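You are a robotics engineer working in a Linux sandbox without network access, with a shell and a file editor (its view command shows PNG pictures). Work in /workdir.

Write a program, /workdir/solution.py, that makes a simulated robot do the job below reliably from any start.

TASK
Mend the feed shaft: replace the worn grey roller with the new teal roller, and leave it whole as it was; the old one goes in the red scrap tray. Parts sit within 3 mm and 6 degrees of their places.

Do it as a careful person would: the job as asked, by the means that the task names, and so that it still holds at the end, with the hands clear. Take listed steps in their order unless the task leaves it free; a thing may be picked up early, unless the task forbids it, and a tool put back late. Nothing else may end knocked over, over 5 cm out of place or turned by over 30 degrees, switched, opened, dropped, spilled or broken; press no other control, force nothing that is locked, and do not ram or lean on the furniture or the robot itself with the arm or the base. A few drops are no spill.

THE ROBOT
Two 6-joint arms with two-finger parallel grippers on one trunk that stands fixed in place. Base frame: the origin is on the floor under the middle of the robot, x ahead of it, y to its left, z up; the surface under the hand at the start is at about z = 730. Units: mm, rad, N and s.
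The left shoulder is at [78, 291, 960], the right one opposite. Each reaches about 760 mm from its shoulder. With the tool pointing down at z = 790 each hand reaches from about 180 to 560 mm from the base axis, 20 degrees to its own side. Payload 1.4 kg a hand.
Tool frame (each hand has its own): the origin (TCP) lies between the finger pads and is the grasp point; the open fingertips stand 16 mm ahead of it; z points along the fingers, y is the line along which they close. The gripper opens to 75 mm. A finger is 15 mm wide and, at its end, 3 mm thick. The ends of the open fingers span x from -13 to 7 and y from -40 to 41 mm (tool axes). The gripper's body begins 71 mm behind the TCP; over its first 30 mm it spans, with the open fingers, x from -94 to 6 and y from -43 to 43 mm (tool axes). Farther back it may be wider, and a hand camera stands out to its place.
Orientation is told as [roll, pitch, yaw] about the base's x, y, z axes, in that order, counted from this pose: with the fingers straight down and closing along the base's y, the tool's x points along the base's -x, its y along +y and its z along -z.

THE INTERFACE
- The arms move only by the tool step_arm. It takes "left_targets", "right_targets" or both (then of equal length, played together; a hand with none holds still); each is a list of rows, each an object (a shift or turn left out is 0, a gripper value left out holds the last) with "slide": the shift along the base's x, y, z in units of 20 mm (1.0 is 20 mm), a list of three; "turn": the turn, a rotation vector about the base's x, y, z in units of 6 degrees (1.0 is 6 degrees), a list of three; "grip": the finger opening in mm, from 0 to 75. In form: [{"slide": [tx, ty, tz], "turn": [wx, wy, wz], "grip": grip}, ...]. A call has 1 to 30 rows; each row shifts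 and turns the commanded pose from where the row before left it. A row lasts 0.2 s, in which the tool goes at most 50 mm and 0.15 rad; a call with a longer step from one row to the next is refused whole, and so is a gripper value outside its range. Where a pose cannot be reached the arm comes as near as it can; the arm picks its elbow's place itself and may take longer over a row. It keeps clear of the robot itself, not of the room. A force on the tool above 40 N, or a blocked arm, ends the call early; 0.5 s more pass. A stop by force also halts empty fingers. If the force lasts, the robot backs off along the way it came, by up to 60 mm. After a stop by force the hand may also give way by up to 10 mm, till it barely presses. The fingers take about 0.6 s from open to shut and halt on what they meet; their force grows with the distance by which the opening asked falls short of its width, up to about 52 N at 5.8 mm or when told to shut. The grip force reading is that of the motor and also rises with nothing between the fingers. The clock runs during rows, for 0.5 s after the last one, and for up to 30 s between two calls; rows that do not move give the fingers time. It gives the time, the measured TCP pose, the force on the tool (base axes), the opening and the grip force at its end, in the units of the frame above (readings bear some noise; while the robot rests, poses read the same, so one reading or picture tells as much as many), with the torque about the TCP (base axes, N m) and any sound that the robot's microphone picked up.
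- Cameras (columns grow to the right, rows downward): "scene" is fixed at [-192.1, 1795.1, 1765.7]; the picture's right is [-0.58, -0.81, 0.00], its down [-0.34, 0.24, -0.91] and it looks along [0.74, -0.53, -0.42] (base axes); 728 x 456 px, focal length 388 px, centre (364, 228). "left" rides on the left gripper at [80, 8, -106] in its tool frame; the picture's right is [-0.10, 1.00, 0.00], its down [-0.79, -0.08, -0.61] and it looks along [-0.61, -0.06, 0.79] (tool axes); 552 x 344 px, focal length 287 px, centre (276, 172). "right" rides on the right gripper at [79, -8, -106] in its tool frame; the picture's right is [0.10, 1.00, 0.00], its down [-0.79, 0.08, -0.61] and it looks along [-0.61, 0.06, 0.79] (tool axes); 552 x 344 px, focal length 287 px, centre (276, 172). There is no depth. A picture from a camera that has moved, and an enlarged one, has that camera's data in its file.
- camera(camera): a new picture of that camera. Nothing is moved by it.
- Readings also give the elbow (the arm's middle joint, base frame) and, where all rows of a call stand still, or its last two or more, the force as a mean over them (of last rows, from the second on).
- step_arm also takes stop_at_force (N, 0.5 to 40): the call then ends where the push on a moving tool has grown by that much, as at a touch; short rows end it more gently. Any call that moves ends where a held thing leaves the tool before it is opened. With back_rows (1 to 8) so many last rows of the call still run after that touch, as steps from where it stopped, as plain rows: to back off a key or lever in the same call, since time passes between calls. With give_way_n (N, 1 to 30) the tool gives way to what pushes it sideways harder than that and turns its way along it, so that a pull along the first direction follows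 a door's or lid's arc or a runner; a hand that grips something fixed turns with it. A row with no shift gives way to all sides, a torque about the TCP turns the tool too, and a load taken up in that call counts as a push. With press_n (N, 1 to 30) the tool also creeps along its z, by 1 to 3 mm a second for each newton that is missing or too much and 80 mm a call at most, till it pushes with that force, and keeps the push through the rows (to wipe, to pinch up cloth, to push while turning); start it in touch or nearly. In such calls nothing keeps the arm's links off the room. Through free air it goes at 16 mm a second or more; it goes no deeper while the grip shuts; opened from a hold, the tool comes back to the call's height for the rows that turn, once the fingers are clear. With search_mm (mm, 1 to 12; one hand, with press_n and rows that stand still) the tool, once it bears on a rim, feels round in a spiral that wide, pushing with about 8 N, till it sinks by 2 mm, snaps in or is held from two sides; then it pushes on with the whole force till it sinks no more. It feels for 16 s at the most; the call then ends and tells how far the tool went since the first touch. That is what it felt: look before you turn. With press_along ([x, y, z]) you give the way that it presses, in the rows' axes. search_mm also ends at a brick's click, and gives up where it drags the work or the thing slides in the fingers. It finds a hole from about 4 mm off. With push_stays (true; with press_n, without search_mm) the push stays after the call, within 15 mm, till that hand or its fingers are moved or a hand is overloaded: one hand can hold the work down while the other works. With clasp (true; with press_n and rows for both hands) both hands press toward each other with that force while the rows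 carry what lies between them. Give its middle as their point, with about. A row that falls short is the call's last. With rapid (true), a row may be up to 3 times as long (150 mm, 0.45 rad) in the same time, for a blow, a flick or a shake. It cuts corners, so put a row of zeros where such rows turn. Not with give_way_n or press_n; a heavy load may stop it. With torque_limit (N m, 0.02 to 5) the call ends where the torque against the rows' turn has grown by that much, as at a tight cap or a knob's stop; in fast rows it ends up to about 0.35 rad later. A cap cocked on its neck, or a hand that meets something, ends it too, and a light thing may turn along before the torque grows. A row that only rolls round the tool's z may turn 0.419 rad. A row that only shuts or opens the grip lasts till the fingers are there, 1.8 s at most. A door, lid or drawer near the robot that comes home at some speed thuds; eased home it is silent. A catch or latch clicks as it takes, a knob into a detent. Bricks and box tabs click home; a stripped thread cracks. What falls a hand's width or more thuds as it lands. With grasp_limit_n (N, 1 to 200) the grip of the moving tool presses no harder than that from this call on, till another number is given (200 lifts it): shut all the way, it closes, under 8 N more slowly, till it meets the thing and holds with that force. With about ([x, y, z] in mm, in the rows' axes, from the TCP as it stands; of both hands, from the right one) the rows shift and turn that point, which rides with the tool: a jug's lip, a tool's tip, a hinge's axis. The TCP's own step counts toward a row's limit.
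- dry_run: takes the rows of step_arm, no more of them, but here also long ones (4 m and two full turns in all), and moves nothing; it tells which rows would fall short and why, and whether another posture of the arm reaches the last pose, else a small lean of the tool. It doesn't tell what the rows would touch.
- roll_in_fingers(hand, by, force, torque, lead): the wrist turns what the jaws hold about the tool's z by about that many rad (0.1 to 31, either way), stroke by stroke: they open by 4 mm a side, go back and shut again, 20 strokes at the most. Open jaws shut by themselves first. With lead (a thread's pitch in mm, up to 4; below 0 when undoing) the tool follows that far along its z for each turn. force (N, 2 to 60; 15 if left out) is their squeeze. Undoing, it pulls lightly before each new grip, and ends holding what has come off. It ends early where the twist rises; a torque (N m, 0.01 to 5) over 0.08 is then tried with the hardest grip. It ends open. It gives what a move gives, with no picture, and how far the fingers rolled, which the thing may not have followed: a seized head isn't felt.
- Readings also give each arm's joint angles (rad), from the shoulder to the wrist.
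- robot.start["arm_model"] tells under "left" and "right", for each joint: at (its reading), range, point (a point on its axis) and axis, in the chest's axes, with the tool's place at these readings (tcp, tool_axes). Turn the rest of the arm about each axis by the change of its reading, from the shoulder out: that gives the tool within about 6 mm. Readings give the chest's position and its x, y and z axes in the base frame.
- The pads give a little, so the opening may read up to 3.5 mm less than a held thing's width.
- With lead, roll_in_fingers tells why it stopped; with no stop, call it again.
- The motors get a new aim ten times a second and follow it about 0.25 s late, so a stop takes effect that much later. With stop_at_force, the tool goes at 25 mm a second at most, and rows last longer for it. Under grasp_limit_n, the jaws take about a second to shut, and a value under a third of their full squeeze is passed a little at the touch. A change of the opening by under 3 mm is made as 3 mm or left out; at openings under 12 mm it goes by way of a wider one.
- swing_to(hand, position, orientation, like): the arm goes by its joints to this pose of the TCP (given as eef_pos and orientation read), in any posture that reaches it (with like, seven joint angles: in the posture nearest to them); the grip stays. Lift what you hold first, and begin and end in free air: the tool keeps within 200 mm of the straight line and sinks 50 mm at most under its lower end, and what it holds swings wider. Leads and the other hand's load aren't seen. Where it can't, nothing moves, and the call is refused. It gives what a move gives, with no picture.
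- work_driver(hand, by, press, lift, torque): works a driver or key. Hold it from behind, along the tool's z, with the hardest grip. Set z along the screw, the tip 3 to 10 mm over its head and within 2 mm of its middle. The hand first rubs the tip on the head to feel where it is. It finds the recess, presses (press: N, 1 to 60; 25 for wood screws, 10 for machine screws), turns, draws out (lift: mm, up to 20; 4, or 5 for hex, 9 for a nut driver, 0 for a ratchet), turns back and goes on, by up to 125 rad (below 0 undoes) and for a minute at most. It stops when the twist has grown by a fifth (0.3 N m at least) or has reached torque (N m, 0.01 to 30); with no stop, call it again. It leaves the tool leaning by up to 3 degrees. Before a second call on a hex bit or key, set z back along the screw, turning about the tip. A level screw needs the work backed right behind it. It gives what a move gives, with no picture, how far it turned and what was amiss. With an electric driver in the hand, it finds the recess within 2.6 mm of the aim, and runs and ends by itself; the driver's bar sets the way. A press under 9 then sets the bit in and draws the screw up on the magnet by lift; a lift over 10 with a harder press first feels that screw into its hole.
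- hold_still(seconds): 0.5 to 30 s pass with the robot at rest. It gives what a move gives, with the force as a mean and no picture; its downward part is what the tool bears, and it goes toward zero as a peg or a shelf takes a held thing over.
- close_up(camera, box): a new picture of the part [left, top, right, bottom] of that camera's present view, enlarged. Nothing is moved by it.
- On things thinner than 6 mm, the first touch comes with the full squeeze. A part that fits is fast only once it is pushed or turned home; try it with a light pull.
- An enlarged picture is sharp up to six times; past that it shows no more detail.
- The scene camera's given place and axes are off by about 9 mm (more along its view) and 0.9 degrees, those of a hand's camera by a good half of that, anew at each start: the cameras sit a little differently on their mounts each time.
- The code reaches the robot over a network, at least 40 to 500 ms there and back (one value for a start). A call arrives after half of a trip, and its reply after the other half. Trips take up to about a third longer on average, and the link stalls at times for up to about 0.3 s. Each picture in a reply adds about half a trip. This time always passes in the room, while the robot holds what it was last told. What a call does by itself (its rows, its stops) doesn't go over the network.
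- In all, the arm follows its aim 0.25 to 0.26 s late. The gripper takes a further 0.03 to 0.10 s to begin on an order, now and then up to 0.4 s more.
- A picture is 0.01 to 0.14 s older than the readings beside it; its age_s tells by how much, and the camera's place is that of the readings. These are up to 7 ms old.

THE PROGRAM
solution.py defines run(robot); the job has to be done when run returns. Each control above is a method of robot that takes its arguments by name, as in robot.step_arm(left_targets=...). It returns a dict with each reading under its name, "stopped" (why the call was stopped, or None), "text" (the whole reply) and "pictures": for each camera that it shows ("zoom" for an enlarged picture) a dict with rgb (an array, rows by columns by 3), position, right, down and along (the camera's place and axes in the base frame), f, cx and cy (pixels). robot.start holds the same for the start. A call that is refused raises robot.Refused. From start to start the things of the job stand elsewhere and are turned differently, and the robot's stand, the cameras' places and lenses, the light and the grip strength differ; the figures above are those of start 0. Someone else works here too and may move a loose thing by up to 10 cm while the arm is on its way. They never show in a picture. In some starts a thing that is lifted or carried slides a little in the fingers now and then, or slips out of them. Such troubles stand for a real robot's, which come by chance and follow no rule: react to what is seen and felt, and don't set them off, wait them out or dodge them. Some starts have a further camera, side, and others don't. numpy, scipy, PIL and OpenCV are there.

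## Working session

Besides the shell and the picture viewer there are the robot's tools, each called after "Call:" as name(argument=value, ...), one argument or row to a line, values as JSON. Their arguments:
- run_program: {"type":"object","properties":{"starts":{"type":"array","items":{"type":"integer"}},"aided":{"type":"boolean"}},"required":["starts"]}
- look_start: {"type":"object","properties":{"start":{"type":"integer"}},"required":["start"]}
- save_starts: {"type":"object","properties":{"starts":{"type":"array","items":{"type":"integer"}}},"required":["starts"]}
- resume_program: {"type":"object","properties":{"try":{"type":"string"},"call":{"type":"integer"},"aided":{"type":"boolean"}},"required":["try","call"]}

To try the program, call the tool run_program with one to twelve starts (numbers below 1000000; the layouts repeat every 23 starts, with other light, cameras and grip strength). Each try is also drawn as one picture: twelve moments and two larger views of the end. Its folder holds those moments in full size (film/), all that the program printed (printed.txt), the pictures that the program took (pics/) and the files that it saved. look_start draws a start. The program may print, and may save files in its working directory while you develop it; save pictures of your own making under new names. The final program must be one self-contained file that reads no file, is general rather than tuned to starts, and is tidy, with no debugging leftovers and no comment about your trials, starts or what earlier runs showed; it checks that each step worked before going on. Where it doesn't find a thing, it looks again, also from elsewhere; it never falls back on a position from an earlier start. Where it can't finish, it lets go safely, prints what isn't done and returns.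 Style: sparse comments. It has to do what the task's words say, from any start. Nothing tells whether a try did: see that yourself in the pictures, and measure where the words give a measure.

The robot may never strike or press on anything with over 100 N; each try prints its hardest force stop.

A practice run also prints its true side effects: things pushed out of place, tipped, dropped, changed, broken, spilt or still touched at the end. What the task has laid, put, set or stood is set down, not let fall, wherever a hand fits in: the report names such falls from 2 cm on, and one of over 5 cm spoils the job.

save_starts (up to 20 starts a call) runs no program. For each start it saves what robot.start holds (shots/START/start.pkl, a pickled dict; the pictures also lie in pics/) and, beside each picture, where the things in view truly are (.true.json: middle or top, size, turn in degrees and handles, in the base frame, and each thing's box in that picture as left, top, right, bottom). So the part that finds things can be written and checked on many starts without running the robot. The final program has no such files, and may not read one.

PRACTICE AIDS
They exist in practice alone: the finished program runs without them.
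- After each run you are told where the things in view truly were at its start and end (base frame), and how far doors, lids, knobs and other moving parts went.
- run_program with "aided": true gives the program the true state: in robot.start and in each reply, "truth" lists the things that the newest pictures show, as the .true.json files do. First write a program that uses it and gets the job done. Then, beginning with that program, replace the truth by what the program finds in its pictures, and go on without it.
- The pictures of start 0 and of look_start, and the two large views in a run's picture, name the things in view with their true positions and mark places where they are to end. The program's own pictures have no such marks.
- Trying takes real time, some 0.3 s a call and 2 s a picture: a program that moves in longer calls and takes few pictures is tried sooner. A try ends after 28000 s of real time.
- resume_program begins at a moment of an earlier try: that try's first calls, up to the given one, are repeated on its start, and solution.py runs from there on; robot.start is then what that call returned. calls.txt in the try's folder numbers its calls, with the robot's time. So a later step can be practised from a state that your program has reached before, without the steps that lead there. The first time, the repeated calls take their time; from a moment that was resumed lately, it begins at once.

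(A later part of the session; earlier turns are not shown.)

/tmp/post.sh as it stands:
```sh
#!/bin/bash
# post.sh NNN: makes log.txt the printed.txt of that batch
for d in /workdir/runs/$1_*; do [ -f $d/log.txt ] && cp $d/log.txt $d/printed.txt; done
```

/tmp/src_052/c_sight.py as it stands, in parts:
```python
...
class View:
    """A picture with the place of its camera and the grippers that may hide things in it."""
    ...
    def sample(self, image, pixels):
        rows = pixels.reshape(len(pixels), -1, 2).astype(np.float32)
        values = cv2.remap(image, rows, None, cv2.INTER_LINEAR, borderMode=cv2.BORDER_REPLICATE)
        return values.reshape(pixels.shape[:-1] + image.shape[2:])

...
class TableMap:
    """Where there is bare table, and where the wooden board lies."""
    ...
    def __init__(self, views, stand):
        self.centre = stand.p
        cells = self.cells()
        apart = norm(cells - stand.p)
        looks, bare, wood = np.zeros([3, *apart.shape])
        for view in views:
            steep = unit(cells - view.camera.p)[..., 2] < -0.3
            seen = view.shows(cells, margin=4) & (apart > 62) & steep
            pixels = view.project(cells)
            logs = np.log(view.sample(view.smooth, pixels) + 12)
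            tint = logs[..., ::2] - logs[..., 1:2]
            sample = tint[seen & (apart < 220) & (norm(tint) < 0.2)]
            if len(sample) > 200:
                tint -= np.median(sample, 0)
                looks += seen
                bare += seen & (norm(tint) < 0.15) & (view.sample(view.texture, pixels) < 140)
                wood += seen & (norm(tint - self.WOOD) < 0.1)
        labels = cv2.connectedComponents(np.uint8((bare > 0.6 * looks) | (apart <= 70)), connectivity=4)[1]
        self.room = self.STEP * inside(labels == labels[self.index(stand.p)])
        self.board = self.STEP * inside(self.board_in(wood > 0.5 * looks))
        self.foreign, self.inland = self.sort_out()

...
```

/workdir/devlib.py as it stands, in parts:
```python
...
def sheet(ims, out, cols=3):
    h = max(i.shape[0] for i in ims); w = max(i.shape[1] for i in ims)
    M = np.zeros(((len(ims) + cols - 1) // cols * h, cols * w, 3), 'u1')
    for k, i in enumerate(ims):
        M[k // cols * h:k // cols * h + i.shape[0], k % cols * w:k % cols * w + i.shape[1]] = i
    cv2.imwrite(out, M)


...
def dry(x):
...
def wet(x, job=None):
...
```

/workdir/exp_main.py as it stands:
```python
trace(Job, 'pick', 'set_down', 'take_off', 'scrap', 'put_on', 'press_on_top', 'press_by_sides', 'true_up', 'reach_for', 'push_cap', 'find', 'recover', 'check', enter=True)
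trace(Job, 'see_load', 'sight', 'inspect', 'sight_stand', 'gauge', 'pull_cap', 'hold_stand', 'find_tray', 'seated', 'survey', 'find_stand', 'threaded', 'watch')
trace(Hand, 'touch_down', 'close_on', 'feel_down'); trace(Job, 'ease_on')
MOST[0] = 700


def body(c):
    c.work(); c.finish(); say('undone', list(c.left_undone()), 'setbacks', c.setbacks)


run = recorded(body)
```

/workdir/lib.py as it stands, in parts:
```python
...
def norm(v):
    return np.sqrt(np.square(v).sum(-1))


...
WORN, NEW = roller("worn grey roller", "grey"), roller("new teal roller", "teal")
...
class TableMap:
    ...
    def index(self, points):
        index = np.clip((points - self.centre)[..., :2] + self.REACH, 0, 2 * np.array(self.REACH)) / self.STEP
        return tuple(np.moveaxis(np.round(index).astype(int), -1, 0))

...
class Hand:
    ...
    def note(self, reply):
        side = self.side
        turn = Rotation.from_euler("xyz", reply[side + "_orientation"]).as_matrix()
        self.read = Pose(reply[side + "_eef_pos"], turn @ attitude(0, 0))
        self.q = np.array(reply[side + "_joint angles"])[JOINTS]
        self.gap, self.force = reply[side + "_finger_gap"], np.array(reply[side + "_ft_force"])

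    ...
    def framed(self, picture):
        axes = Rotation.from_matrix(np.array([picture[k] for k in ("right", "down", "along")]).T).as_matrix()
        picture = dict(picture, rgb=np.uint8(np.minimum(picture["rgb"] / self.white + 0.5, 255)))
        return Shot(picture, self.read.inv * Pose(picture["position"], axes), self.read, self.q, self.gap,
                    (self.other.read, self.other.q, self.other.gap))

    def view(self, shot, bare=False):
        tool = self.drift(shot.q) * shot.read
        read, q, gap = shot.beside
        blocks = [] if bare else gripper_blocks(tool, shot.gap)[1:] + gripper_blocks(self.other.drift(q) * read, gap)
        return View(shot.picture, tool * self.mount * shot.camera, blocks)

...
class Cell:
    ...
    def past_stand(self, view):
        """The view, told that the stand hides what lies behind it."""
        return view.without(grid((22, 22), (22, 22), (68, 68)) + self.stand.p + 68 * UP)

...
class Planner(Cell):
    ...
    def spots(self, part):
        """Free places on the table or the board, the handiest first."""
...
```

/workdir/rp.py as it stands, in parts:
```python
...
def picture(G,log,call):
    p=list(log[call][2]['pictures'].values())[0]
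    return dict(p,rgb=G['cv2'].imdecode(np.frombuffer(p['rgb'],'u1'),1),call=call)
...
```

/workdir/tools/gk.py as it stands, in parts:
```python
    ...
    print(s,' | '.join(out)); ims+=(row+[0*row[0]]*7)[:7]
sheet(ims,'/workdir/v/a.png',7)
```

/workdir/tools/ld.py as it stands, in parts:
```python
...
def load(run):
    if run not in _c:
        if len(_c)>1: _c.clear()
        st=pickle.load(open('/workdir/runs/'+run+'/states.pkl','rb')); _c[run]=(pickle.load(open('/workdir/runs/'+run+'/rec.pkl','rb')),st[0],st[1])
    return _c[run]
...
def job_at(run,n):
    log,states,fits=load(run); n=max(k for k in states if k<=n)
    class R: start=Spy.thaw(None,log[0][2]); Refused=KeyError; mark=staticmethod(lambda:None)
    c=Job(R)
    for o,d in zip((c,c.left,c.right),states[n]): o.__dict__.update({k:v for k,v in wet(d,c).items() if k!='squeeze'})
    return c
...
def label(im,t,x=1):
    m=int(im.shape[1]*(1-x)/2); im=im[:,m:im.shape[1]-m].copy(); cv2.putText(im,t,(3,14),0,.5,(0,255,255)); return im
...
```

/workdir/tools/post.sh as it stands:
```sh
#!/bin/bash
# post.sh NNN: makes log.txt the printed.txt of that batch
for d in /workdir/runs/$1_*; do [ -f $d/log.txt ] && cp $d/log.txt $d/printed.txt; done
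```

Call:
run_program(
  starts=[22,45,68,91,114,137],
  aided=true,
)

```text
start 22: the program ran to its end; ended at 71 s after 32 calls; force stops 0; side effects: none; picture: runs/054_start22/film.png
truly, at the start (base frame, mm): feed shaft stand middle [409.0, 12.0, 792.0], turned 12.0 degrees; new teal roller middle [679.0, -191.0, 745.0], turned -128.0 degrees; shaft spacer middle [409.0, 12.0, 798.0], turned 12.0 degrees; feed roller middle [409.0, 12.0, 819.0], turned 12.0 degrees; drive gear middle [409.0, 12.0, 839.0], turned 12.0 degrees; retaining cap middle [409.0, 12.0, 854.0], turned 12.0 degrees; worn grey roller middle [408.0, 15.0, 775.0], turned 12.0 degrees; scrap top [278.0, 164.0, 734.0], turned -44.0 degrees; red scrap tray middle [278.0, 164.0, 746.0], turned -44.0 degrees; feed shaft leaflet middle [631.0, 200.0, 863.0], turned -50.0 degrees; roller board middle [594.0, -89.0, 734.0], turned -38.0 degrees
truly, at the end (base frame, mm): feed shaft stand middle [409.0, 12.0, 792.0], turned 12.0 degrees; new teal roller middle [679.0, -191.0, 745.0], turned -128.0 degrees; shaft spacer middle [409.0, 12.0, 798.0], turned 12.0 degrees; feed roller middle [409.0, 12.0, 819.0], turned 12.0 degrees; drive gear middle [409.0, 12.0, 839.0], turned 12.0 degrees; retaining cap middle [409.0, 12.0, 854.0], turned 12.0 degrees; worn grey roller middle [408.0, 15.0, 775.0], turned 12.0 degrees; scrap top [278.0, 164.0, 734.0], turned -44.0 degrees; roller board middle [594.0, -89.0, 734.0], turned -38.0 degrees; red scrap tray middle [278.0, 164.0, 746.0], turned -44.0 degrees; feed shaft leaflet middle [631.0, 200.0, 863.0], turned -50.0 degrees

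start 45: the program ran to its end; ended at 74 s after 32 calls; force stops 0; side effects: none; picture: runs/054_start45/film.png
truly, at the start (base frame, mm): feed shaft stand middle [409.0, 12.0, 792.0], turned 12.0 degrees; new teal roller middle [679.0, -191.0, 745.0], turned -128.0 degrees; shaft spacer middle [409.0, 12.0, 798.0], turned 12.0 degrees; feed roller middle [409.0, 12.0, 819.0], turned 12.0 degrees; drive gear middle [409.0, 12.0, 839.0], turned 12.0 degrees; retaining cap middle [409.0, 12.0, 854.0], turned 12.0 degrees; worn grey roller middle [408.0, 15.0, 775.0], turned 12.0 degrees; scrap top [278.0, 164.0, 734.0], turned -44.0 degrees; red scrap tray middle [278.0, 164.0, 746.0], turned -44.0 degrees; feed shaft leaflet middle [631.0, 200.0, 863.0], turned -50.0 degrees; roller board middle [594.0, -89.0, 734.0], turned -38.0 degrees
truly, at the end (base frame, mm): feed shaft stand middle [409.0, 12.0, 792.0], turned 12.0 degrees; new teal roller middle [679.0, -191.0, 745.0], turned -128.0 degrees; shaft spacer middle [409.0, 12.0, 798.0], turned 12.0 degrees; feed roller middle [409.0, 12.0, 819.0], turned 12.0 degrees; drive gear middle [409.0, 12.0, 839.0], turned 12.0 degrees; retaining cap middle [409.0, 12.0, 854.0], turned 12.0 degrees; worn grey roller middle [408.0, 15.0, 775.0], turned 12.0 degrees; scrap top [278.0, 164.0, 734.0], turned -44.0 degrees; roller board middle [594.0, -89.0, 734.0], turned -38.0 degrees; red scrap tray middle [278.0, 164.0, 746.0], turned -44.0 degrees; feed shaft leaflet middle [631.0, 200.0, 863.0], turned -50.0 degrees

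start 68: the program ran to its end; ended at 54 s after 32 calls; force stops 0; side effects: none; picture: runs/054_start68/film.png
truly, at the start (base frame, mm): feed shaft stand middle [409.0, 12.0, 792.0], turned 12.0 degrees; new teal roller middle [679.0, -191.0, 745.0], turned -128.0 degrees; shaft spacer middle [409.0, 12.0, 798.0], turned 12.0 degrees; feed roller middle [409.0, 12.0, 819.0], turned 12.0 degrees; drive gear middle [409.0, 12.0, 839.0], turned 12.0 degrees; retaining cap middle [409.0, 12.0, 854.0], turned 12.0 degrees; worn grey roller middle [408.0, 15.0, 775.0], turned 12.0 degrees; scrap top [278.0, 164.0, 734.0], turned -44.0 degrees; red scrap tray middle [278.0, 164.0, 746.0], turned -44.0 degrees; feed shaft leaflet middle [631.0, 200.0, 863.0], turned -50.0 degrees; roller board middle [594.0, -89.0, 734.0], turned -38.0 degrees
truly, at the end (base frame, mm): feed shaft stand middle [409.0, 12.0, 792.0], turned 12.0 degrees; new teal roller middle [679.0, -191.0, 745.0], turned -128.0 degrees; shaft spacer middle [409.0, 12.0, 798.0], turned 12.0 degrees; feed roller middle [409.0, 12.0, 819.0], turned 12.0 degrees; drive gear middle [409.0, 12.0, 839.0], turned 12.0 degrees; retaining cap middle [409.0, 12.0, 854.0], turned 12.0 degrees; worn grey roller middle [408.0, 15.0, 775.0], turned 12.0 degrees; scrap top [278.0, 164.0, 734.0], turned -44.0 degrees; roller board middle [594.0, -89.0, 734.0], turned -38.0 degrees; red scrap tray middle [278.0, 164.0, 746.0], turned -44.0 degrees; school goods board middle [375.0, 375.0, 569.0], turned -45.0 degrees; feed shaft leaflet middle [631.0, 200.0, 863.0], turned -50.0 degrees
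solution.py:812: RuntimeWarning: overflow encountered in multiply
  self.board = self.STEP * inside(self.board_in(wood > 0.5 * looks))

start 91: the program ran to its end; ended at 56 s after 34 calls; force stops 0; side effects: none; picture: runs/054_start91/film.png
truly, at the start (base frame, mm): feed shaft stand middle [409.0, 12.0, 792.0], turned 12.0 degrees; new teal roller middle [679.0, -191.0, 745.0], turned -128.0 degrees; shaft spacer middle [409.0, 12.0, 798.0], turned 12.0 degrees; feed roller middle [409.0, 12.0, 819.0], turned 12.0 degrees; drive gear middle [409.0, 12.0, 839.0], turned 12.0 degrees; retaining cap middle [409.0, 12.0, 854.0], turned 12.0 degrees; worn grey roller middle [408.0, 15.0, 775.0], turned 12.0 degrees; scrap top [278.0, 164.0, 734.0], turned -44.0 degrees; red scrap tray middle [278.0, 164.0, 746.0], turned -44.0 degrees; feed shaft leaflet middle [631.0, 200.0, 863.0], turned -50.0 degrees; roller board middle [594.0, -89.0, 734.0], turned -38.0 degrees
truly, at the end (base frame, mm): feed shaft stand middle [409.0, 12.0, 792.0], turned 12.0 degrees; new teal roller middle [679.0, -191.0, 745.0], turned -128.0 degrees; shaft spacer middle [409.0, 12.0, 798.0], turned 12.0 degrees; feed roller middle [409.0, 12.0, 819.0], turned 12.0 degrees; drive gear middle [409.0, 12.0, 839.0], turned 12.0 degrees; retaining cap middle [409.0, 12.0, 854.0], turned 12.0 degrees; worn grey roller middle [408.0, 15.0, 775.0], turned 12.0 degrees; scrap top [278.0, 164.0, 734.0], turned -44.0 degrees; roller board middle [594.0, -89.0, 734.0], turned -38.0 degrees; red scrap tray middle [278.0, 164.0, 746.0], turned -44.0 degrees; feed shaft leaflet middle [631.0, 200.0, 863.0], turned -50.0 degrees

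start 114: the program ran to its end; ended at 58 s after 32 calls; force stops 0; side effects: none; picture: runs/054_start114/film.png
truly, at the start (base frame, mm): feed shaft stand middle [409.0, 12.0, 792.0], turned 12.0 degrees; new teal roller middle [679.0, -191.0, 745.0], turned -128.0 degrees; shaft spacer middle [409.0, 12.0, 798.0], turned 12.0 degrees; feed roller middle [409.0, 12.0, 819.0], turned 12.0 degrees; drive gear middle [409.0, 12.0, 839.0], turned 12.0 degrees; retaining cap middle [409.0, 12.0, 854.0], turned 12.0 degrees; worn grey roller middle [408.0, 15.0, 775.0], turned 12.0 degrees; scrap top [278.0, 164.0, 734.0], turned -44.0 degrees; red scrap tray middle [278.0, 164.0, 746.0], turned -44.0 degrees; roller board middle [594.0, -89.0, 734.0], turned -38.0 degrees; feed shaft leaflet middle [631.0, 200.0, 863.0], turned -50.0 degrees
truly, at the end (base frame, mm): feed shaft stand middle [409.0, 12.0, 792.0], turned 12.0 degrees; new teal roller middle [679.0, -191.0, 745.0], turned -128.0 degrees; shaft spacer middle [409.0, 12.0, 798.0], turned 12.0 degrees; feed roller middle [409.0, 12.0, 819.0], turned 12.0 degrees; drive gear middle [409.0, 12.0, 839.0], turned 12.0 degrees; retaining cap middle [409.0, 12.0, 854.0], turned 12.0 degrees; worn grey roller middle [408.0, 15.0, 775.0], turned 12.0 degrees; scrap top [278.0, 164.0, 734.0], turned -44.0 degrees; roller board middle [594.0, -89.0, 734.0], turned -38.0 degrees; red scrap tray middle [278.0, 164.0, 746.0], turned -44.0 degrees; feed shaft leaflet middle [631.0, 200.0, 863.0], turned -50.0 degrees

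start 137: the program ran to its end; ended at 67 s after 34 calls; force stops 0; side effects: none; picture: runs/054_start137/film.png
truly, at the start (base frame, mm): feed shaft stand middle [409.0, 12.0, 792.0], turned 12.0 degrees; new teal roller middle [679.0, -191.0, 745.0], turned -128.0 degrees; shaft spacer middle [409.0, 12.0, 798.0], turned 12.0 degrees; feed roller middle [409.0, 12.0, 819.0], turned 12.0 degrees; drive gear middle [409.0, 12.0, 839.0], turned 12.0 degrees; retaining cap middle [409.0, 12.0, 854.0], turned 12.0 degrees; worn grey roller middle [408.0, 15.0, 775.0], turned 12.0 degrees; scrap top [278.0, 164.0, 734.0], turned -44.0 degrees; red scrap tray middle [278.0, 164.0, 746.0], turned -44.0 degrees; feed shaft leaflet middle [631.0, 200.0, 863.0], turned -50.0 degrees; roller board middle [594.0, -89.0, 734.0], turned -38.0 degrees
truly, at the end (base frame, mm): feed shaft stand middle [409.0, 12.0, 792.0], turned 12.0 degrees; new teal roller middle [679.0, -191.0, 745.0], turned -128.0 degrees; shaft spacer middle [409.0, 12.0, 798.0], turned 12.0 degrees; feed roller middle [409.0, 12.0, 819.0], turned 12.0 degrees; drive gear middle [409.0, 12.0, 839.0], turned 12.0 degrees; retaining cap middle [409.0, 12.0, 854.0], turned 12.0 degrees; worn grey roller middle [408.0, 15.0, 775.0], turned 12.0 degrees; scrap top [278.0, 164.0, 734.0], turned -44.0 degrees; roller board middle [594.0, -89.0, 734.0], turned -38.0 degrees; red scrap tray middle [278.0, 164.0, 746.0], turned -44.0 degrees; feed shaft leaflet middle [631.0, 200.0, 863.0], turned -50.0 degrees
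```

```bash
cd /workdir && /tmp/post.sh 054; for d in runs/054_*; do echo $d; grep -E "teal|facing|survey" $d/printed.txt | cut -c1-220; done; cat /tmp/ld.py; grep -n "def inside" -A6 src/c_sight.py
```

```text
runs/054_start114
[32] teal [ 682.12 -183.23  753.09] axis [-0.74  0.67  0.03] flat [0.49 0.51 0.7 ] [('al roller', [679.0, -191.0, 745.0], -128.0, 90)]
[32] facing -42 pitch 52 elbow 0.40 0.20 low 7.2 board 0 unk 0 False
[32] facing 48 pitch 52 elbow 1.01 0.98 low 7.2 board 0 unk 0 True
[32] facing 48 pitch 45 elbow 0.77 0.70 low 13.9 board 0 unk 0 True
runs/054_start137
[34] teal [ 683.01 -184.99  753.51] axis [-0.73  0.68 -0.  ] flat [0.47 0.51 0.72] [('al roller', [679.0, -191.0, 745.0], -128.0, 90)]
[34] facing -43 pitch 52 elbow 0.28 0.17 low 7.6 board 0 unk 0 False
[34] facing 47 pitch 52 elbow 1.01 0.99 low 7.6 board 0 unk 0 True
[34] facing 47 pitch 45 elbow 0.78 0.71 low 14.3 board 0 unk 0 True
runs/054_start22
[32] teal [ 680.3  -185.94  754.57] axis [-0.73  0.68  0.04] flat [0.49 0.49 0.72] [('al roller', [679.0, -191.0, 745.0], -128.0, 90)]
[32] facing -43 pitch 52 elbow 0.46 0.24 low 8.6 board 0 unk 0 False
[32] facing 47 pitch 52 elbow 1.04 1.01 low 8.6 board 0 unk 0 True
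[32] facing 47 pitch 45 elbow 0.81 0.74 low 15.4 board 0 unk 0 True
runs/054_start45
[32] teal [ 683.08 -180.78  750.82] axis [-0.74  0.67  0.  ] flat [0.47 0.52 0.71] [('al roller', [679.0, -191.0, 745.0], -128.0, 90)]
[32] facing -42 pitch 52 elbow 0.32 0.16 low 4.9 board 17 unk 0 False
[32] facing 48 pitch 52 elbow 0.99 0.97 low 4.9 board 0 unk 0 True
[32] facing 48 pitch 45 elbow 0.75 0.68 low 11.6 board 0 unk 0 True
runs/054_start68
[32] teal [ 686.65 -181.73  745.5 ] axis [-0.77  0.64 -0.03] flat [0.49 0.62 0.61] [('al roller', [679.0, -191.0, 745.0], -128.0, 90)]
[32] facing -40 pitch 52 elbow 0.50 0.42 low -0.4 board 0 unk 0 False
[32] facing 50 pitch 52 elbow 0.90 0.88 low -0.4 board 0 unk 0 True
[32] facing 50 pitch 45 elbow 0.62 0.54 low 6.3 board 0 unk 0 True
runs/054_start91
[34] teal [ 682.22 -186.65  744.71] axis [-0.74  0.68 -0.  ] flat [ 0. -0. -1.] [('al roller', [679.0, -191.0, 745.0], -128.0, 90)]
[34] facing -43 pitch 52 elbow 0.42 0.24 low -0.1 board 19 unk 0 False
[34] facing 47 pitch 52 elbow 1.01 1.00 low -0.1 board 0 unk 0 True
[34] facing 47 pitch 45 elbow 0.78 0.73 low 6.8 board 0 unk 0 True
import sys,pickle,numpy as np,cv2
sys.path.insert(0,'/workdir'); import rp
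G=rp.namespace(); globals().update({k:v for k,v in G.items() if not k.startswith('__')})
fit=G['_fit']
_c={}
def load(run):
    if run not in _c:
        if len(_c)>1: _c.clear()
        st=pickle.load(open('/workdir/runs/'+run+'/states.pkl','rb')); _c[run]=(pickle.load(open('/workdir/runs/'+run+'/rec.pkl','rb')),st[0],st[1])
    return _c[run]
def views_at(run,call,k=0):
    log,states,fits=load(run); n,vs,shape,pose,q,share=[f for f in fits if f[0]==call][k]
    return [View(rp.picture(G,log,c),wet(cam),list(b)) for c,cam,b in vs],wet(shape),wet(pose)
def job_at(run,n):
    log,states,fits=load(run); n=max(k for k in states if k<=n)
    class R: start=Spy.thaw(None,log[0][2]); Refused=KeyError; mark=staticmethod(lambda:None)
    c=Job(R)
    for o,d in zip((c,c.left,c.right),states[n]): o.__dict__.update({k:v for k,v in wet(d,c).items() if k!='squeeze'})
    return c
def view_of(run,call):
    log=load(run)[0]; c=job_at(run,call); h=getattr(c,log[call][1]['camera'])
    return h.view(h.framed(rp.picture(G,log,call)))
import re
RUNS=['042_start%d'%s for s in (4,6,7,8,11,14,15,16,17,19,32,41)]
def events(run,name):
    return [(int(m.group(1)),l.strip()) for l in open('/workdir/runs/'+run+'/printed.txt') if (m:=re.match(r'\[(\d+)\] +'+name+r'\b',l))]
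def replayer(run,n):
    """job in its state after call n, whose picture calls return the following recorded pictures"""
    log=load(run)[0]; c=job_at(run,n); pos=[n]
    def nxt(**k):
        pos[0]+=1
        while log[pos[0]][0]=='step_arm': pos[0]+=1
        return {'pictures':{list(log[pos[0]][2]['pictures'])[0]:rp.picture(G,log,pos[0])}}
    class R: camera=close_up=staticmethod(nxt); mark=staticmethod(lambda:None)
    for h in c.hands:
        h.robot=R; h.note([r for nm,k,r in log[:n+1] if nm=='step_arm'][-1])
    R.job=c; G['FITS'].clear(); G['QUIET'][0]=True
    return c
def label(im,t,x=1):
    m=int(im.shape[1]*(1-x)/2); im=im[:,m:im.shape[1]-m].copy(); cv2.putText(im,t,(3,14),0,.5,(0,255,255)); return im
def last_fit(k=-1):
    n,vs,shape,r=G['FITS'][k]; return vs,shape,r
378:def inside(mask):
379-    """How many cells deep each cell lies in a mask; negative outside it."""
380-    depths = [cv2.distanceTransform(np.uint8(side), cv2.DIST_L2, 5) for side in (np.pad(mask, 1), ~np.pad(mask, 1))]
381-    return (depths[0] - depths[1])[1:-1, 1:-1]
382-
383-
384-class TableMap:
```

```bash
cd /workdir && cat > /tmp/tm.py <<'PY'
exec(open('/tmp/ld.py').read())
ims=[]
for run in sys.argv[1:]:
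    c=job_at(run,40); t=c.table
    im=np.zeros((*t.room.shape,3),'u1'); im[t.room>0]=(200,200,200); im[t.board>0]=(60,160,220); im[t.foreign]=(0,0,160)
    for p in c.spots(NEW): im[t.index(p)]=(0,160,0)
    for p,col in ((c.stand.p,(255,0,0)),(c.tray,(255,0,255)),(c.places[NEW].p,(255,255,0))): cv2.circle(im,tuple(int(v) for v in t.index(p)[::-1]),3,col,-1)
    ims.append(label(cv2.resize(im[::-1,::-1],None,fx=2,fy=2,interpolation=0),run))
sheet(ims,'/workdir/v/a.png')
PY
python3 /tmp/tm.py 054_start22 054_start45 054_start68 054_start91 054_start114 054_start137
```

```text
(no output)
```

View /workdir/v/a.png

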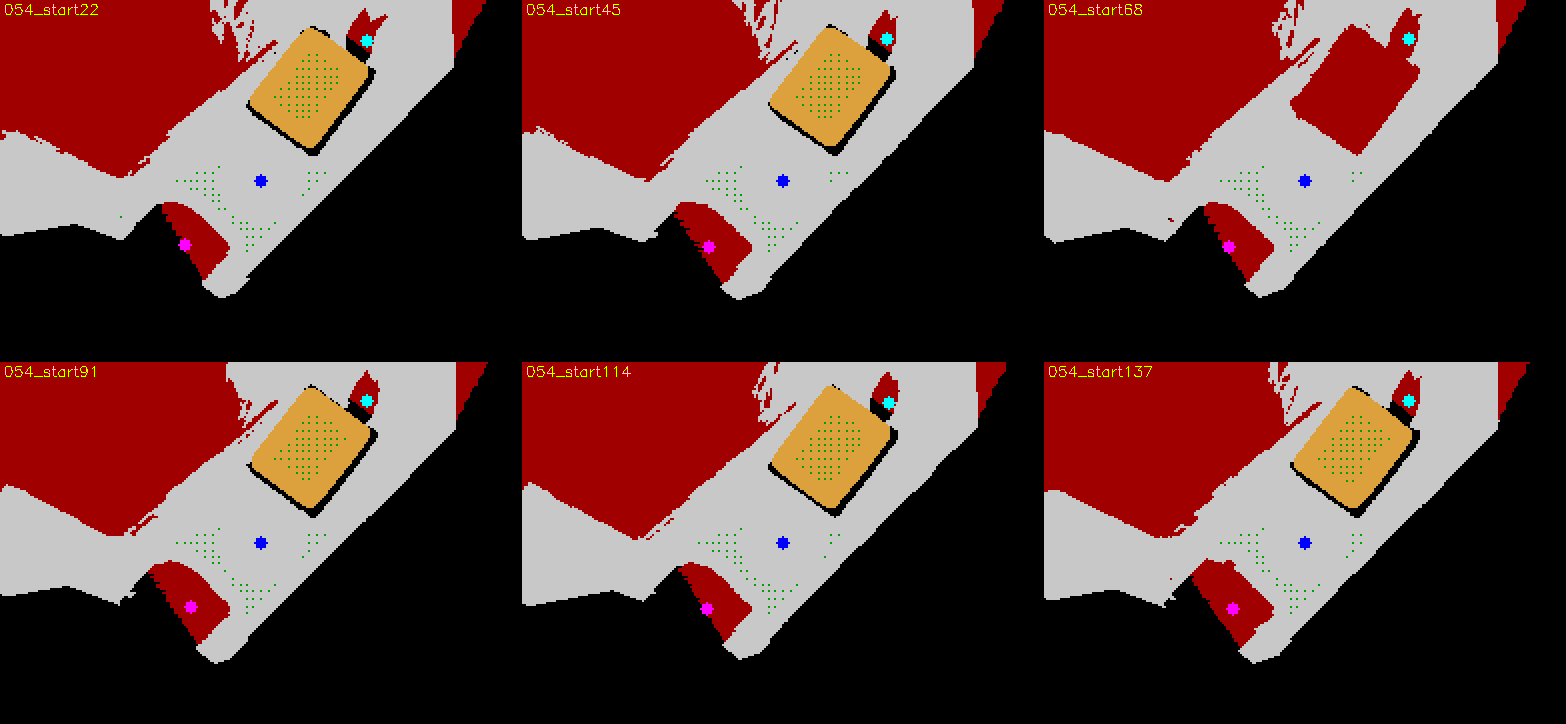

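```bash
cd /workdir && cat > /tmp/tb.py <<'PY'
exec(open('/tmp/ld.py').read())
import glob,os
for d in sorted(glob.glob('/workdir/runs/04[2-9]_*')+glob.glob('/workdir/runs/05[0-9]_*')):
    if not os.path.exists(d+'/states.pkl'): continue
    try: st=pickle.load(open(d+'/states.pkl','rb'))[0]
    except Exception as e: continue
    ks=[k for k in sorted(st) if st[k][0].get('table')]
    if not ks: continue
    t=st[ks[0]][0]['table'][1]
    print(d[-13:].split('/')[-1],int((t['board']>0).sum()*16/1000),end='; ')
PY
python3 /tmp/tb.py; python3 - <<'PY'
import cv2,numpy as np,glob
ims=[]
for r in ('054_start68','054_start45'):
    fs=sorted(glob.glob('/workdir/runs/'+r+'/pics/0*_right.png'))[1:4]
    ims.append(np.hstack([cv2.imread(f)[::-1,::-1] for f in fs]))
cv2.imwrite('/workdir/v/a.png',np.vstack(ims))
PY
```

```text
042_start11 27; 042_start14 33; 042_start15 32; 042_start16 33; 042_start17 33; 042_start19 33; 042_start32 30; 042_start4 32; 042_start41 33; 042_start6 28; 042_start7 32; 042_start8 31; 043_start23 33; 043_start24 33; 043_start25 31; 043_start26 12; 043_start27 32; 043_start28 33; 043_start29 32; 043_start30 33; 043_start33 33; 043_start34 25; 043_start35 33; 043_start36 32; 044_start31 33; 044_start37 32; 044_start38 33; 044_start39 33; 044_start40 33; 044_start42 33; 044_start46 33; 044_start47 33; 044_start48 33; 044_start49 33; 044_start50 33; 044_start51 33; 045_start31 31; 045_start37 31; 045_start38 33; 045_start46 33; 045_start47 33; 045_start48 33; 045_start49 33; 045_start51 33; 045_start52 32; 045_start53 32; 045_start54 33; 045_start55 32; 046_start37 31; 047_start37 31; 048_start31 31; 048_start37 30; 048_start38 32; 048_start46 32; 048_start47 33; 048_start49 33; 048_start51 33; 048_start54 32; 049_start31 31; 050_start31 31; 050_start37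 30; 050_start38 32; 050_start42 33; 050_start47 34; 050_start49 33; 050_start51 33; 050_start54 32; 051_start56 32; 051_start57 30; 051_start58 34; 051_start59 32; 051_start60 32; 051_start61 32; 051_start62 32; 051_start63 34; 051_start64 34; 051_start65 33; 051_start71 34; 051_start74 31; 054_start114 33; 054_start137 32; 054_start22 32; 054_start45 32; 054_start68 0; 054_start91 32; 
```

View /workdir/v/a.png

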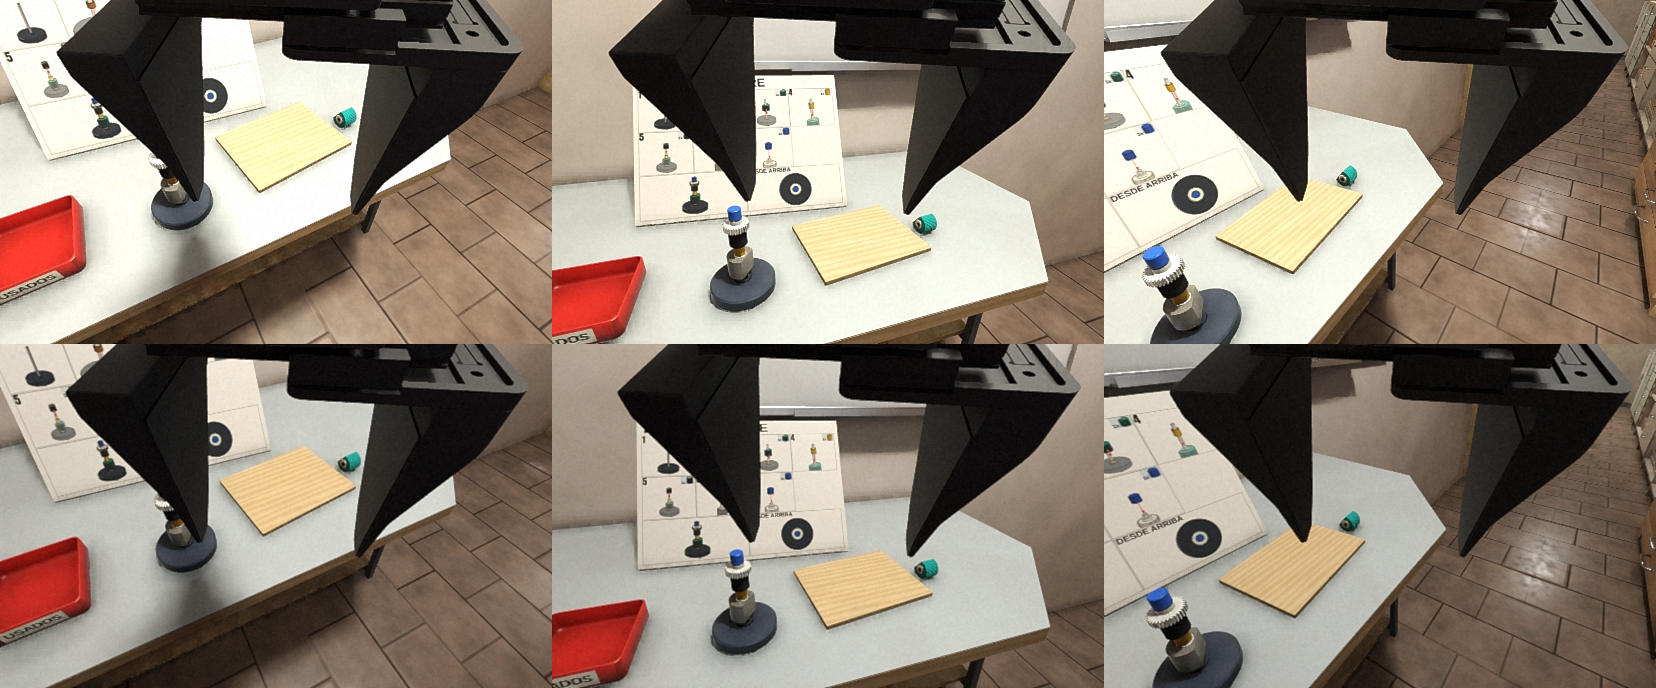

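```bash
cd /workdir && sed -n 1,125p src/c_sight.py; nproc; free -g | head -2
```

```text
HUES = {"red": (3, 12, 0.6), "yellow": (39, 14, 0.56), "teal": (168, 25, 0.35), "blue": (227, 18, 0.34)}


def white_of(rgb):
    """The camera's colour cast, taken from the palest quarter of a picture."""
    pale = rgb[rgb.min(-1) >= np.percentile(rgb.min(-1), 75)] + 1.0
    return np.median(pale / pale.mean(1, keepdims=True), 0).clip(0.9, 1.1)


class View:
    """A picture with the place of its camera and the grippers that may hide things in it."""

    def __init__(self, picture, camera, blocks=()):
        self.rgb = picture["rgb"]
        self.size = np.array(self.rgb.shape[1::-1])
        self.focal = picture["f"]
        self.centre = np.array([picture["cx"], picture["cy"]]) - 0.5
        self.camera, self.blocks = camera, blocks
        self.smooth = cv2.GaussianBlur(np.float32(self.rgb), (0, 0), 0.8)

    def project(self, points):
        local = (points - self.camera.p) @ self.camera.R
        return self.centre + self.focal * local[..., :2] / np.maximum(local[..., 2:], 1)

    def ray(self, pixels):
        flat = (np.asarray(pixels, float) - self.centre) / self.focal
        return unit(np.concatenate([flat, np.ones_like(flat[..., :1])], -1) @ self.camera.R.T)

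    def at_height(self, pixels, height):
        ray = self.ray(pixels)
        return self.camera.p + ray * (height - self.camera.p[2]) / np.minimum(ray[..., 2:], -1e-3)

    def grain(self, point):
        """Millimetres to a pixel at a point."""
        return (point - self.camera.p) @ self.camera.axis / self.focal

    def shows(self, points, margin=0.4):
        pixels = self.project(points)
        seen = ((pixels > 3) & (pixels < self.size - 4)).all(-1)
        for planes in self.blocks:
            near = planes[:, :3] @ self.camera.p + planes[:, 3] - margin
            far = points[seen] @ planes[:, :3].T + (planes[:, 3] - margin)
            if ((near > 0) & (far > 0)).any(-1).all():
                continue
            cross = near / (near - far + 1e-9)
            enter, leave = np.where(far < near, cross, 0).max(-1), np.where(far > near, cross, 1).min(-1)
            seen[seen] = np.maximum(enter, 0) >= np.minimum(leave, 1)
        return seen

    def sample(self, image, pixels):
        rows = pixels.reshape(len(pixels), -1, 2).astype(np.float32)
        values = cv2.remap(image, rows, None, cv2.INTER_LINEAR, borderMode=cv2.BORDER_REPLICATE)
        return values.reshape(pixels.shape[:-1] + image.shape[2:])

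    @cached_property
    def light(self):
        return 255 * (self.smooth / 255) ** 1.8

    @cached_property
    def slopes(self):
        """Edge strength from 0 to 255 across each of eight directions."""
        image = cv2.GaussianBlur(16 * np.sqrt(np.float32(self.rgb) + 5), (0, 0), 1.5)
        dx, dy = cv2.Sobel(image, -1, 1, 0) / 8, cv2.Sobel(image, -1, 0, 1) / 8
        across = np.array([np.sqrt(cv2.transform((dx * np.cos(way) + dy * np.sin(way)) ** 2, np.ones((1, 3))))
                           for way in np.float32(np.arange(8) * np.pi / 8)])
        strength = np.maximum(across - np.roll(across, 4, 0), 0)
        return np.pad(np.uint8(255 * strength / (strength + 5)), ((0, 0), (1, 1), (1, 1)))

    @cached_property
    def texture(self):
        return self.slopes.max(0)[1:-1, 1:-1]

    @cached_property
    def colours(self):
        hue, strength, value = cv2.split(cv2.cvtColor(self.smooth, cv2.COLOR_RGB2HSV))
        lit = (value > 18) | (value > 6) & (strength > 0.7)
        masks = {name: lit & (np.abs((hue - middle + 180) % 360 - 180) < width) & (strength > least)
                 for name, (middle, width, least) in HUES.items()}
        bright = np.percentile(value, 85)
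        masks.update(black=value < 12 + 0.2 * bright, grey=strength < 0.43,
                     dark=(value < 25 + 0.5 * bright) & ((strength < 0.3) | (np.abs(hue - 225) < 50)))
        return {name: np.uint8(mask) for name, mask in masks.items()}

    @cached_property
    def oddness(self):
        """How much each pixel stands out from the surface round it, from 0 to 1."""
        around = cv2.medianBlur(np.ascontiguousarray(self.rgb, np.uint8), 71)
        contrast = np.tanh(2 * norm(np.log((self.smooth + 12) / (around + 12.0))))
        return np.float32(0.4 * contrast + 0.6 * self.texture / 255)

    def shifted(self, shift):
        view = copy(self)
        view.camera = self.camera + shift
        view.blocks = [np.c_[planes[:, :3], planes[:, 3] - planes[:, :3] @ shift] for planes in self.blocks]
        return view

    def without(self, corners):
        """The same view, not to be trusted where a convex thing hides it."""
        view = copy(self)
        view.blocks = [*self.blocks, ConvexHull(corners).equations]
        return view

    def normals(self, points, tangents):
        return unit(self.project(points + 0.1 * tangents) - self.project(points))[:, ::-1] * [-1, 1]

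    def edges(self, points, tangents, reach):
        """Where the picture's edges lie next to predicted ones: pixels, normals and how clear they are."""
        pixels, normals = self.project(points), self.normals(points, tangents)
        steps = np.arange(-reach - 1, reach + 1.01, 0.5)
        line = pixels[:, None] + steps[:, None] * normals[:, None]
        beside = 2 * normals[:, None, ::-1] * [-1, 1]
        light = sum(self.sample(self.light, line + k * beside) for k in (-1, 0, 1)) / 3
        slope, steps = norm(light[:, 2:] - light[:, :-2]), steps[1:-1]
        best = np.argmax(slope * np.exp(-0.8 * (steps / reach) ** 2), 1).clip(1, len(steps) - 2)
        before, peak, after = (slope[np.arange(len(best)), best + k] for k in (-1, 0, 1))
        offset = steps[best] + 0.5 * np.clip((before - after) / np.minimum(before - 2 * peak + after, -1e-6) / 2, -1, 1)
        level = light[np.arange(len(best)), best + 1].mean(-1)
        return pixels + offset[:, None] * normals, normals, peak ** 2 / (peak ** 2 + 2 + 0.5 * level)


def seen_edges(view, shape, pose, step):
    eye = pose.inv(view.camera.p)
    points, tangents = shape(eye, step) if callable(shape) else outline(shape, eye, step)
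    seen = view.shows(pose(points))
    return points[seen], tangents[seen], seen.sum() / max(len(seen), 1)
2
               total        used        free      shared  buff/cache   available
Mem:               3           0           3           0           0           3
```

```bash
cd /workdir && mkdir -p /tmp/tmv && cat > /tmp/tmc.py <<'PY'
exec(open('/tmp/ld.py').read())
# cache the views that go into TableMap
import os
for run in sys.argv[1:]:
    if os.path.exists('/tmp/tmv/'+run+'.pkl'): continue
    try: log,states,fits=load(run)
    except Exception as e: print(run,'no rec'); continue
    n=min(k for k in states if states[k][0].get('table')); c=job_at(run,n); out=[]; last=None
    pics=[i for i in range(1,n+1) if log[i][0] in ('camera','close_up')]
    for i in pics:
        r=[x[2] for x in log[:i] if x[0]=='step_arm'][-1]
        for h in c.hands: h.note(r)
        h=getattr(c,log[i][1]['camera']); v=c.past_stand(h.view(h.framed(rp.picture(G,log,i))))
        out.append((dict(rgb=v.rgb,f=v.focal,cx=v.centre[0]+.5,cy=v.centre[1]+.5),dry(v.camera),v.blocks,h.white))
    pickle.dump((out,dry(c.stand)),open('/tmp/tmv/'+run+'.pkl','wb'))
PY
time python3 /tmp/tmc.py 054_start22 054_start45 054_start68 054_start91 054_start114 054_start137 043_start26 043_start34 042_start11 042_start6 042_start32 051_start57 051_start56 051_start58 051_start59 051_start60 051_start61 051_start62 051_start63 051_start64 051_start65 051_start71 051_start74 045_start31 045_start37 045_start52 045_start53 045_start54 045_start55 044_start39 044_start40 044_start50; ls /tmp/tmv | wc -l
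```

```text
043_start34 no rec
31
real	0m8.888s
user	0m8.026s
sys	0m1.012s
```

```bash
cd /workdir && python3 - <<'PY'
import sys; sys.path.insert(0,'/tmp')
s=open('/workdir/src/c_sight.py').read()
old="""            logs = np.log(view.sample(view.smooth, pixels) + 12)
            tint = logs[..., ::2] - logs[..., 1:2]
"""
new="""            colour = view.sample(view.smooth, pixels)
            tint = np.log((colour[..., ::2] + 12) / (colour[..., 1:2] + 12))
"""
assert old in s; s=s.replace(old,new)
old="""                wood += seen & (norm(tint - self.WOOD) < 0.1)
"""
new="""                washed_out = (colour[..., 0] > 225) & (tint[..., 0] > -0.05) & (tint[..., 1] < -0.15)
                wood += seen & ((norm(tint - self.WOOD) < 0.1) | washed_out)
"""
assert old in s; s=s.replace(old,new)
old="""    return (depths[0] - depths[1])[1:-1, 1:-1]"""
new="""    return (depths[0] - depths[1])[1:-1, 1:-1].clip(-1000)"""
assert old in s; s=s.replace(old,new)
open('/workdir/src/c_sight.py','w').write(s)
PY
./build.sh devlib.py exp_main.py; cat > /tmp/tmt.py <<'PY'
exec(open('/tmp/ld.py').read())
import glob
ims=[]
for f in sorted(glob.glob('/tmp/tmv/*.pkl')):
    out,stand=pickle.load(open(f,'rb')); stand=wet(stand)
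    t=TableMap([View(p,wet(c),b) for p,c,b,w in out],stand)
    im=np.zeros((*t.room.shape,3),'u1'); im[t.room>0]=(200,200,200); im[t.board>0]=(60,160,220); im[t.foreign]=(0,0,160)
    ims.append(label(im[::-1,::-1].copy(),f[9:-4]+' %d'%((t.board>0).sum()*16/1000)))
sheet(ims,'/workdir/v/a.png',6)
PY
python3 /tmp/tmt.py
```

```text
(no output)
```

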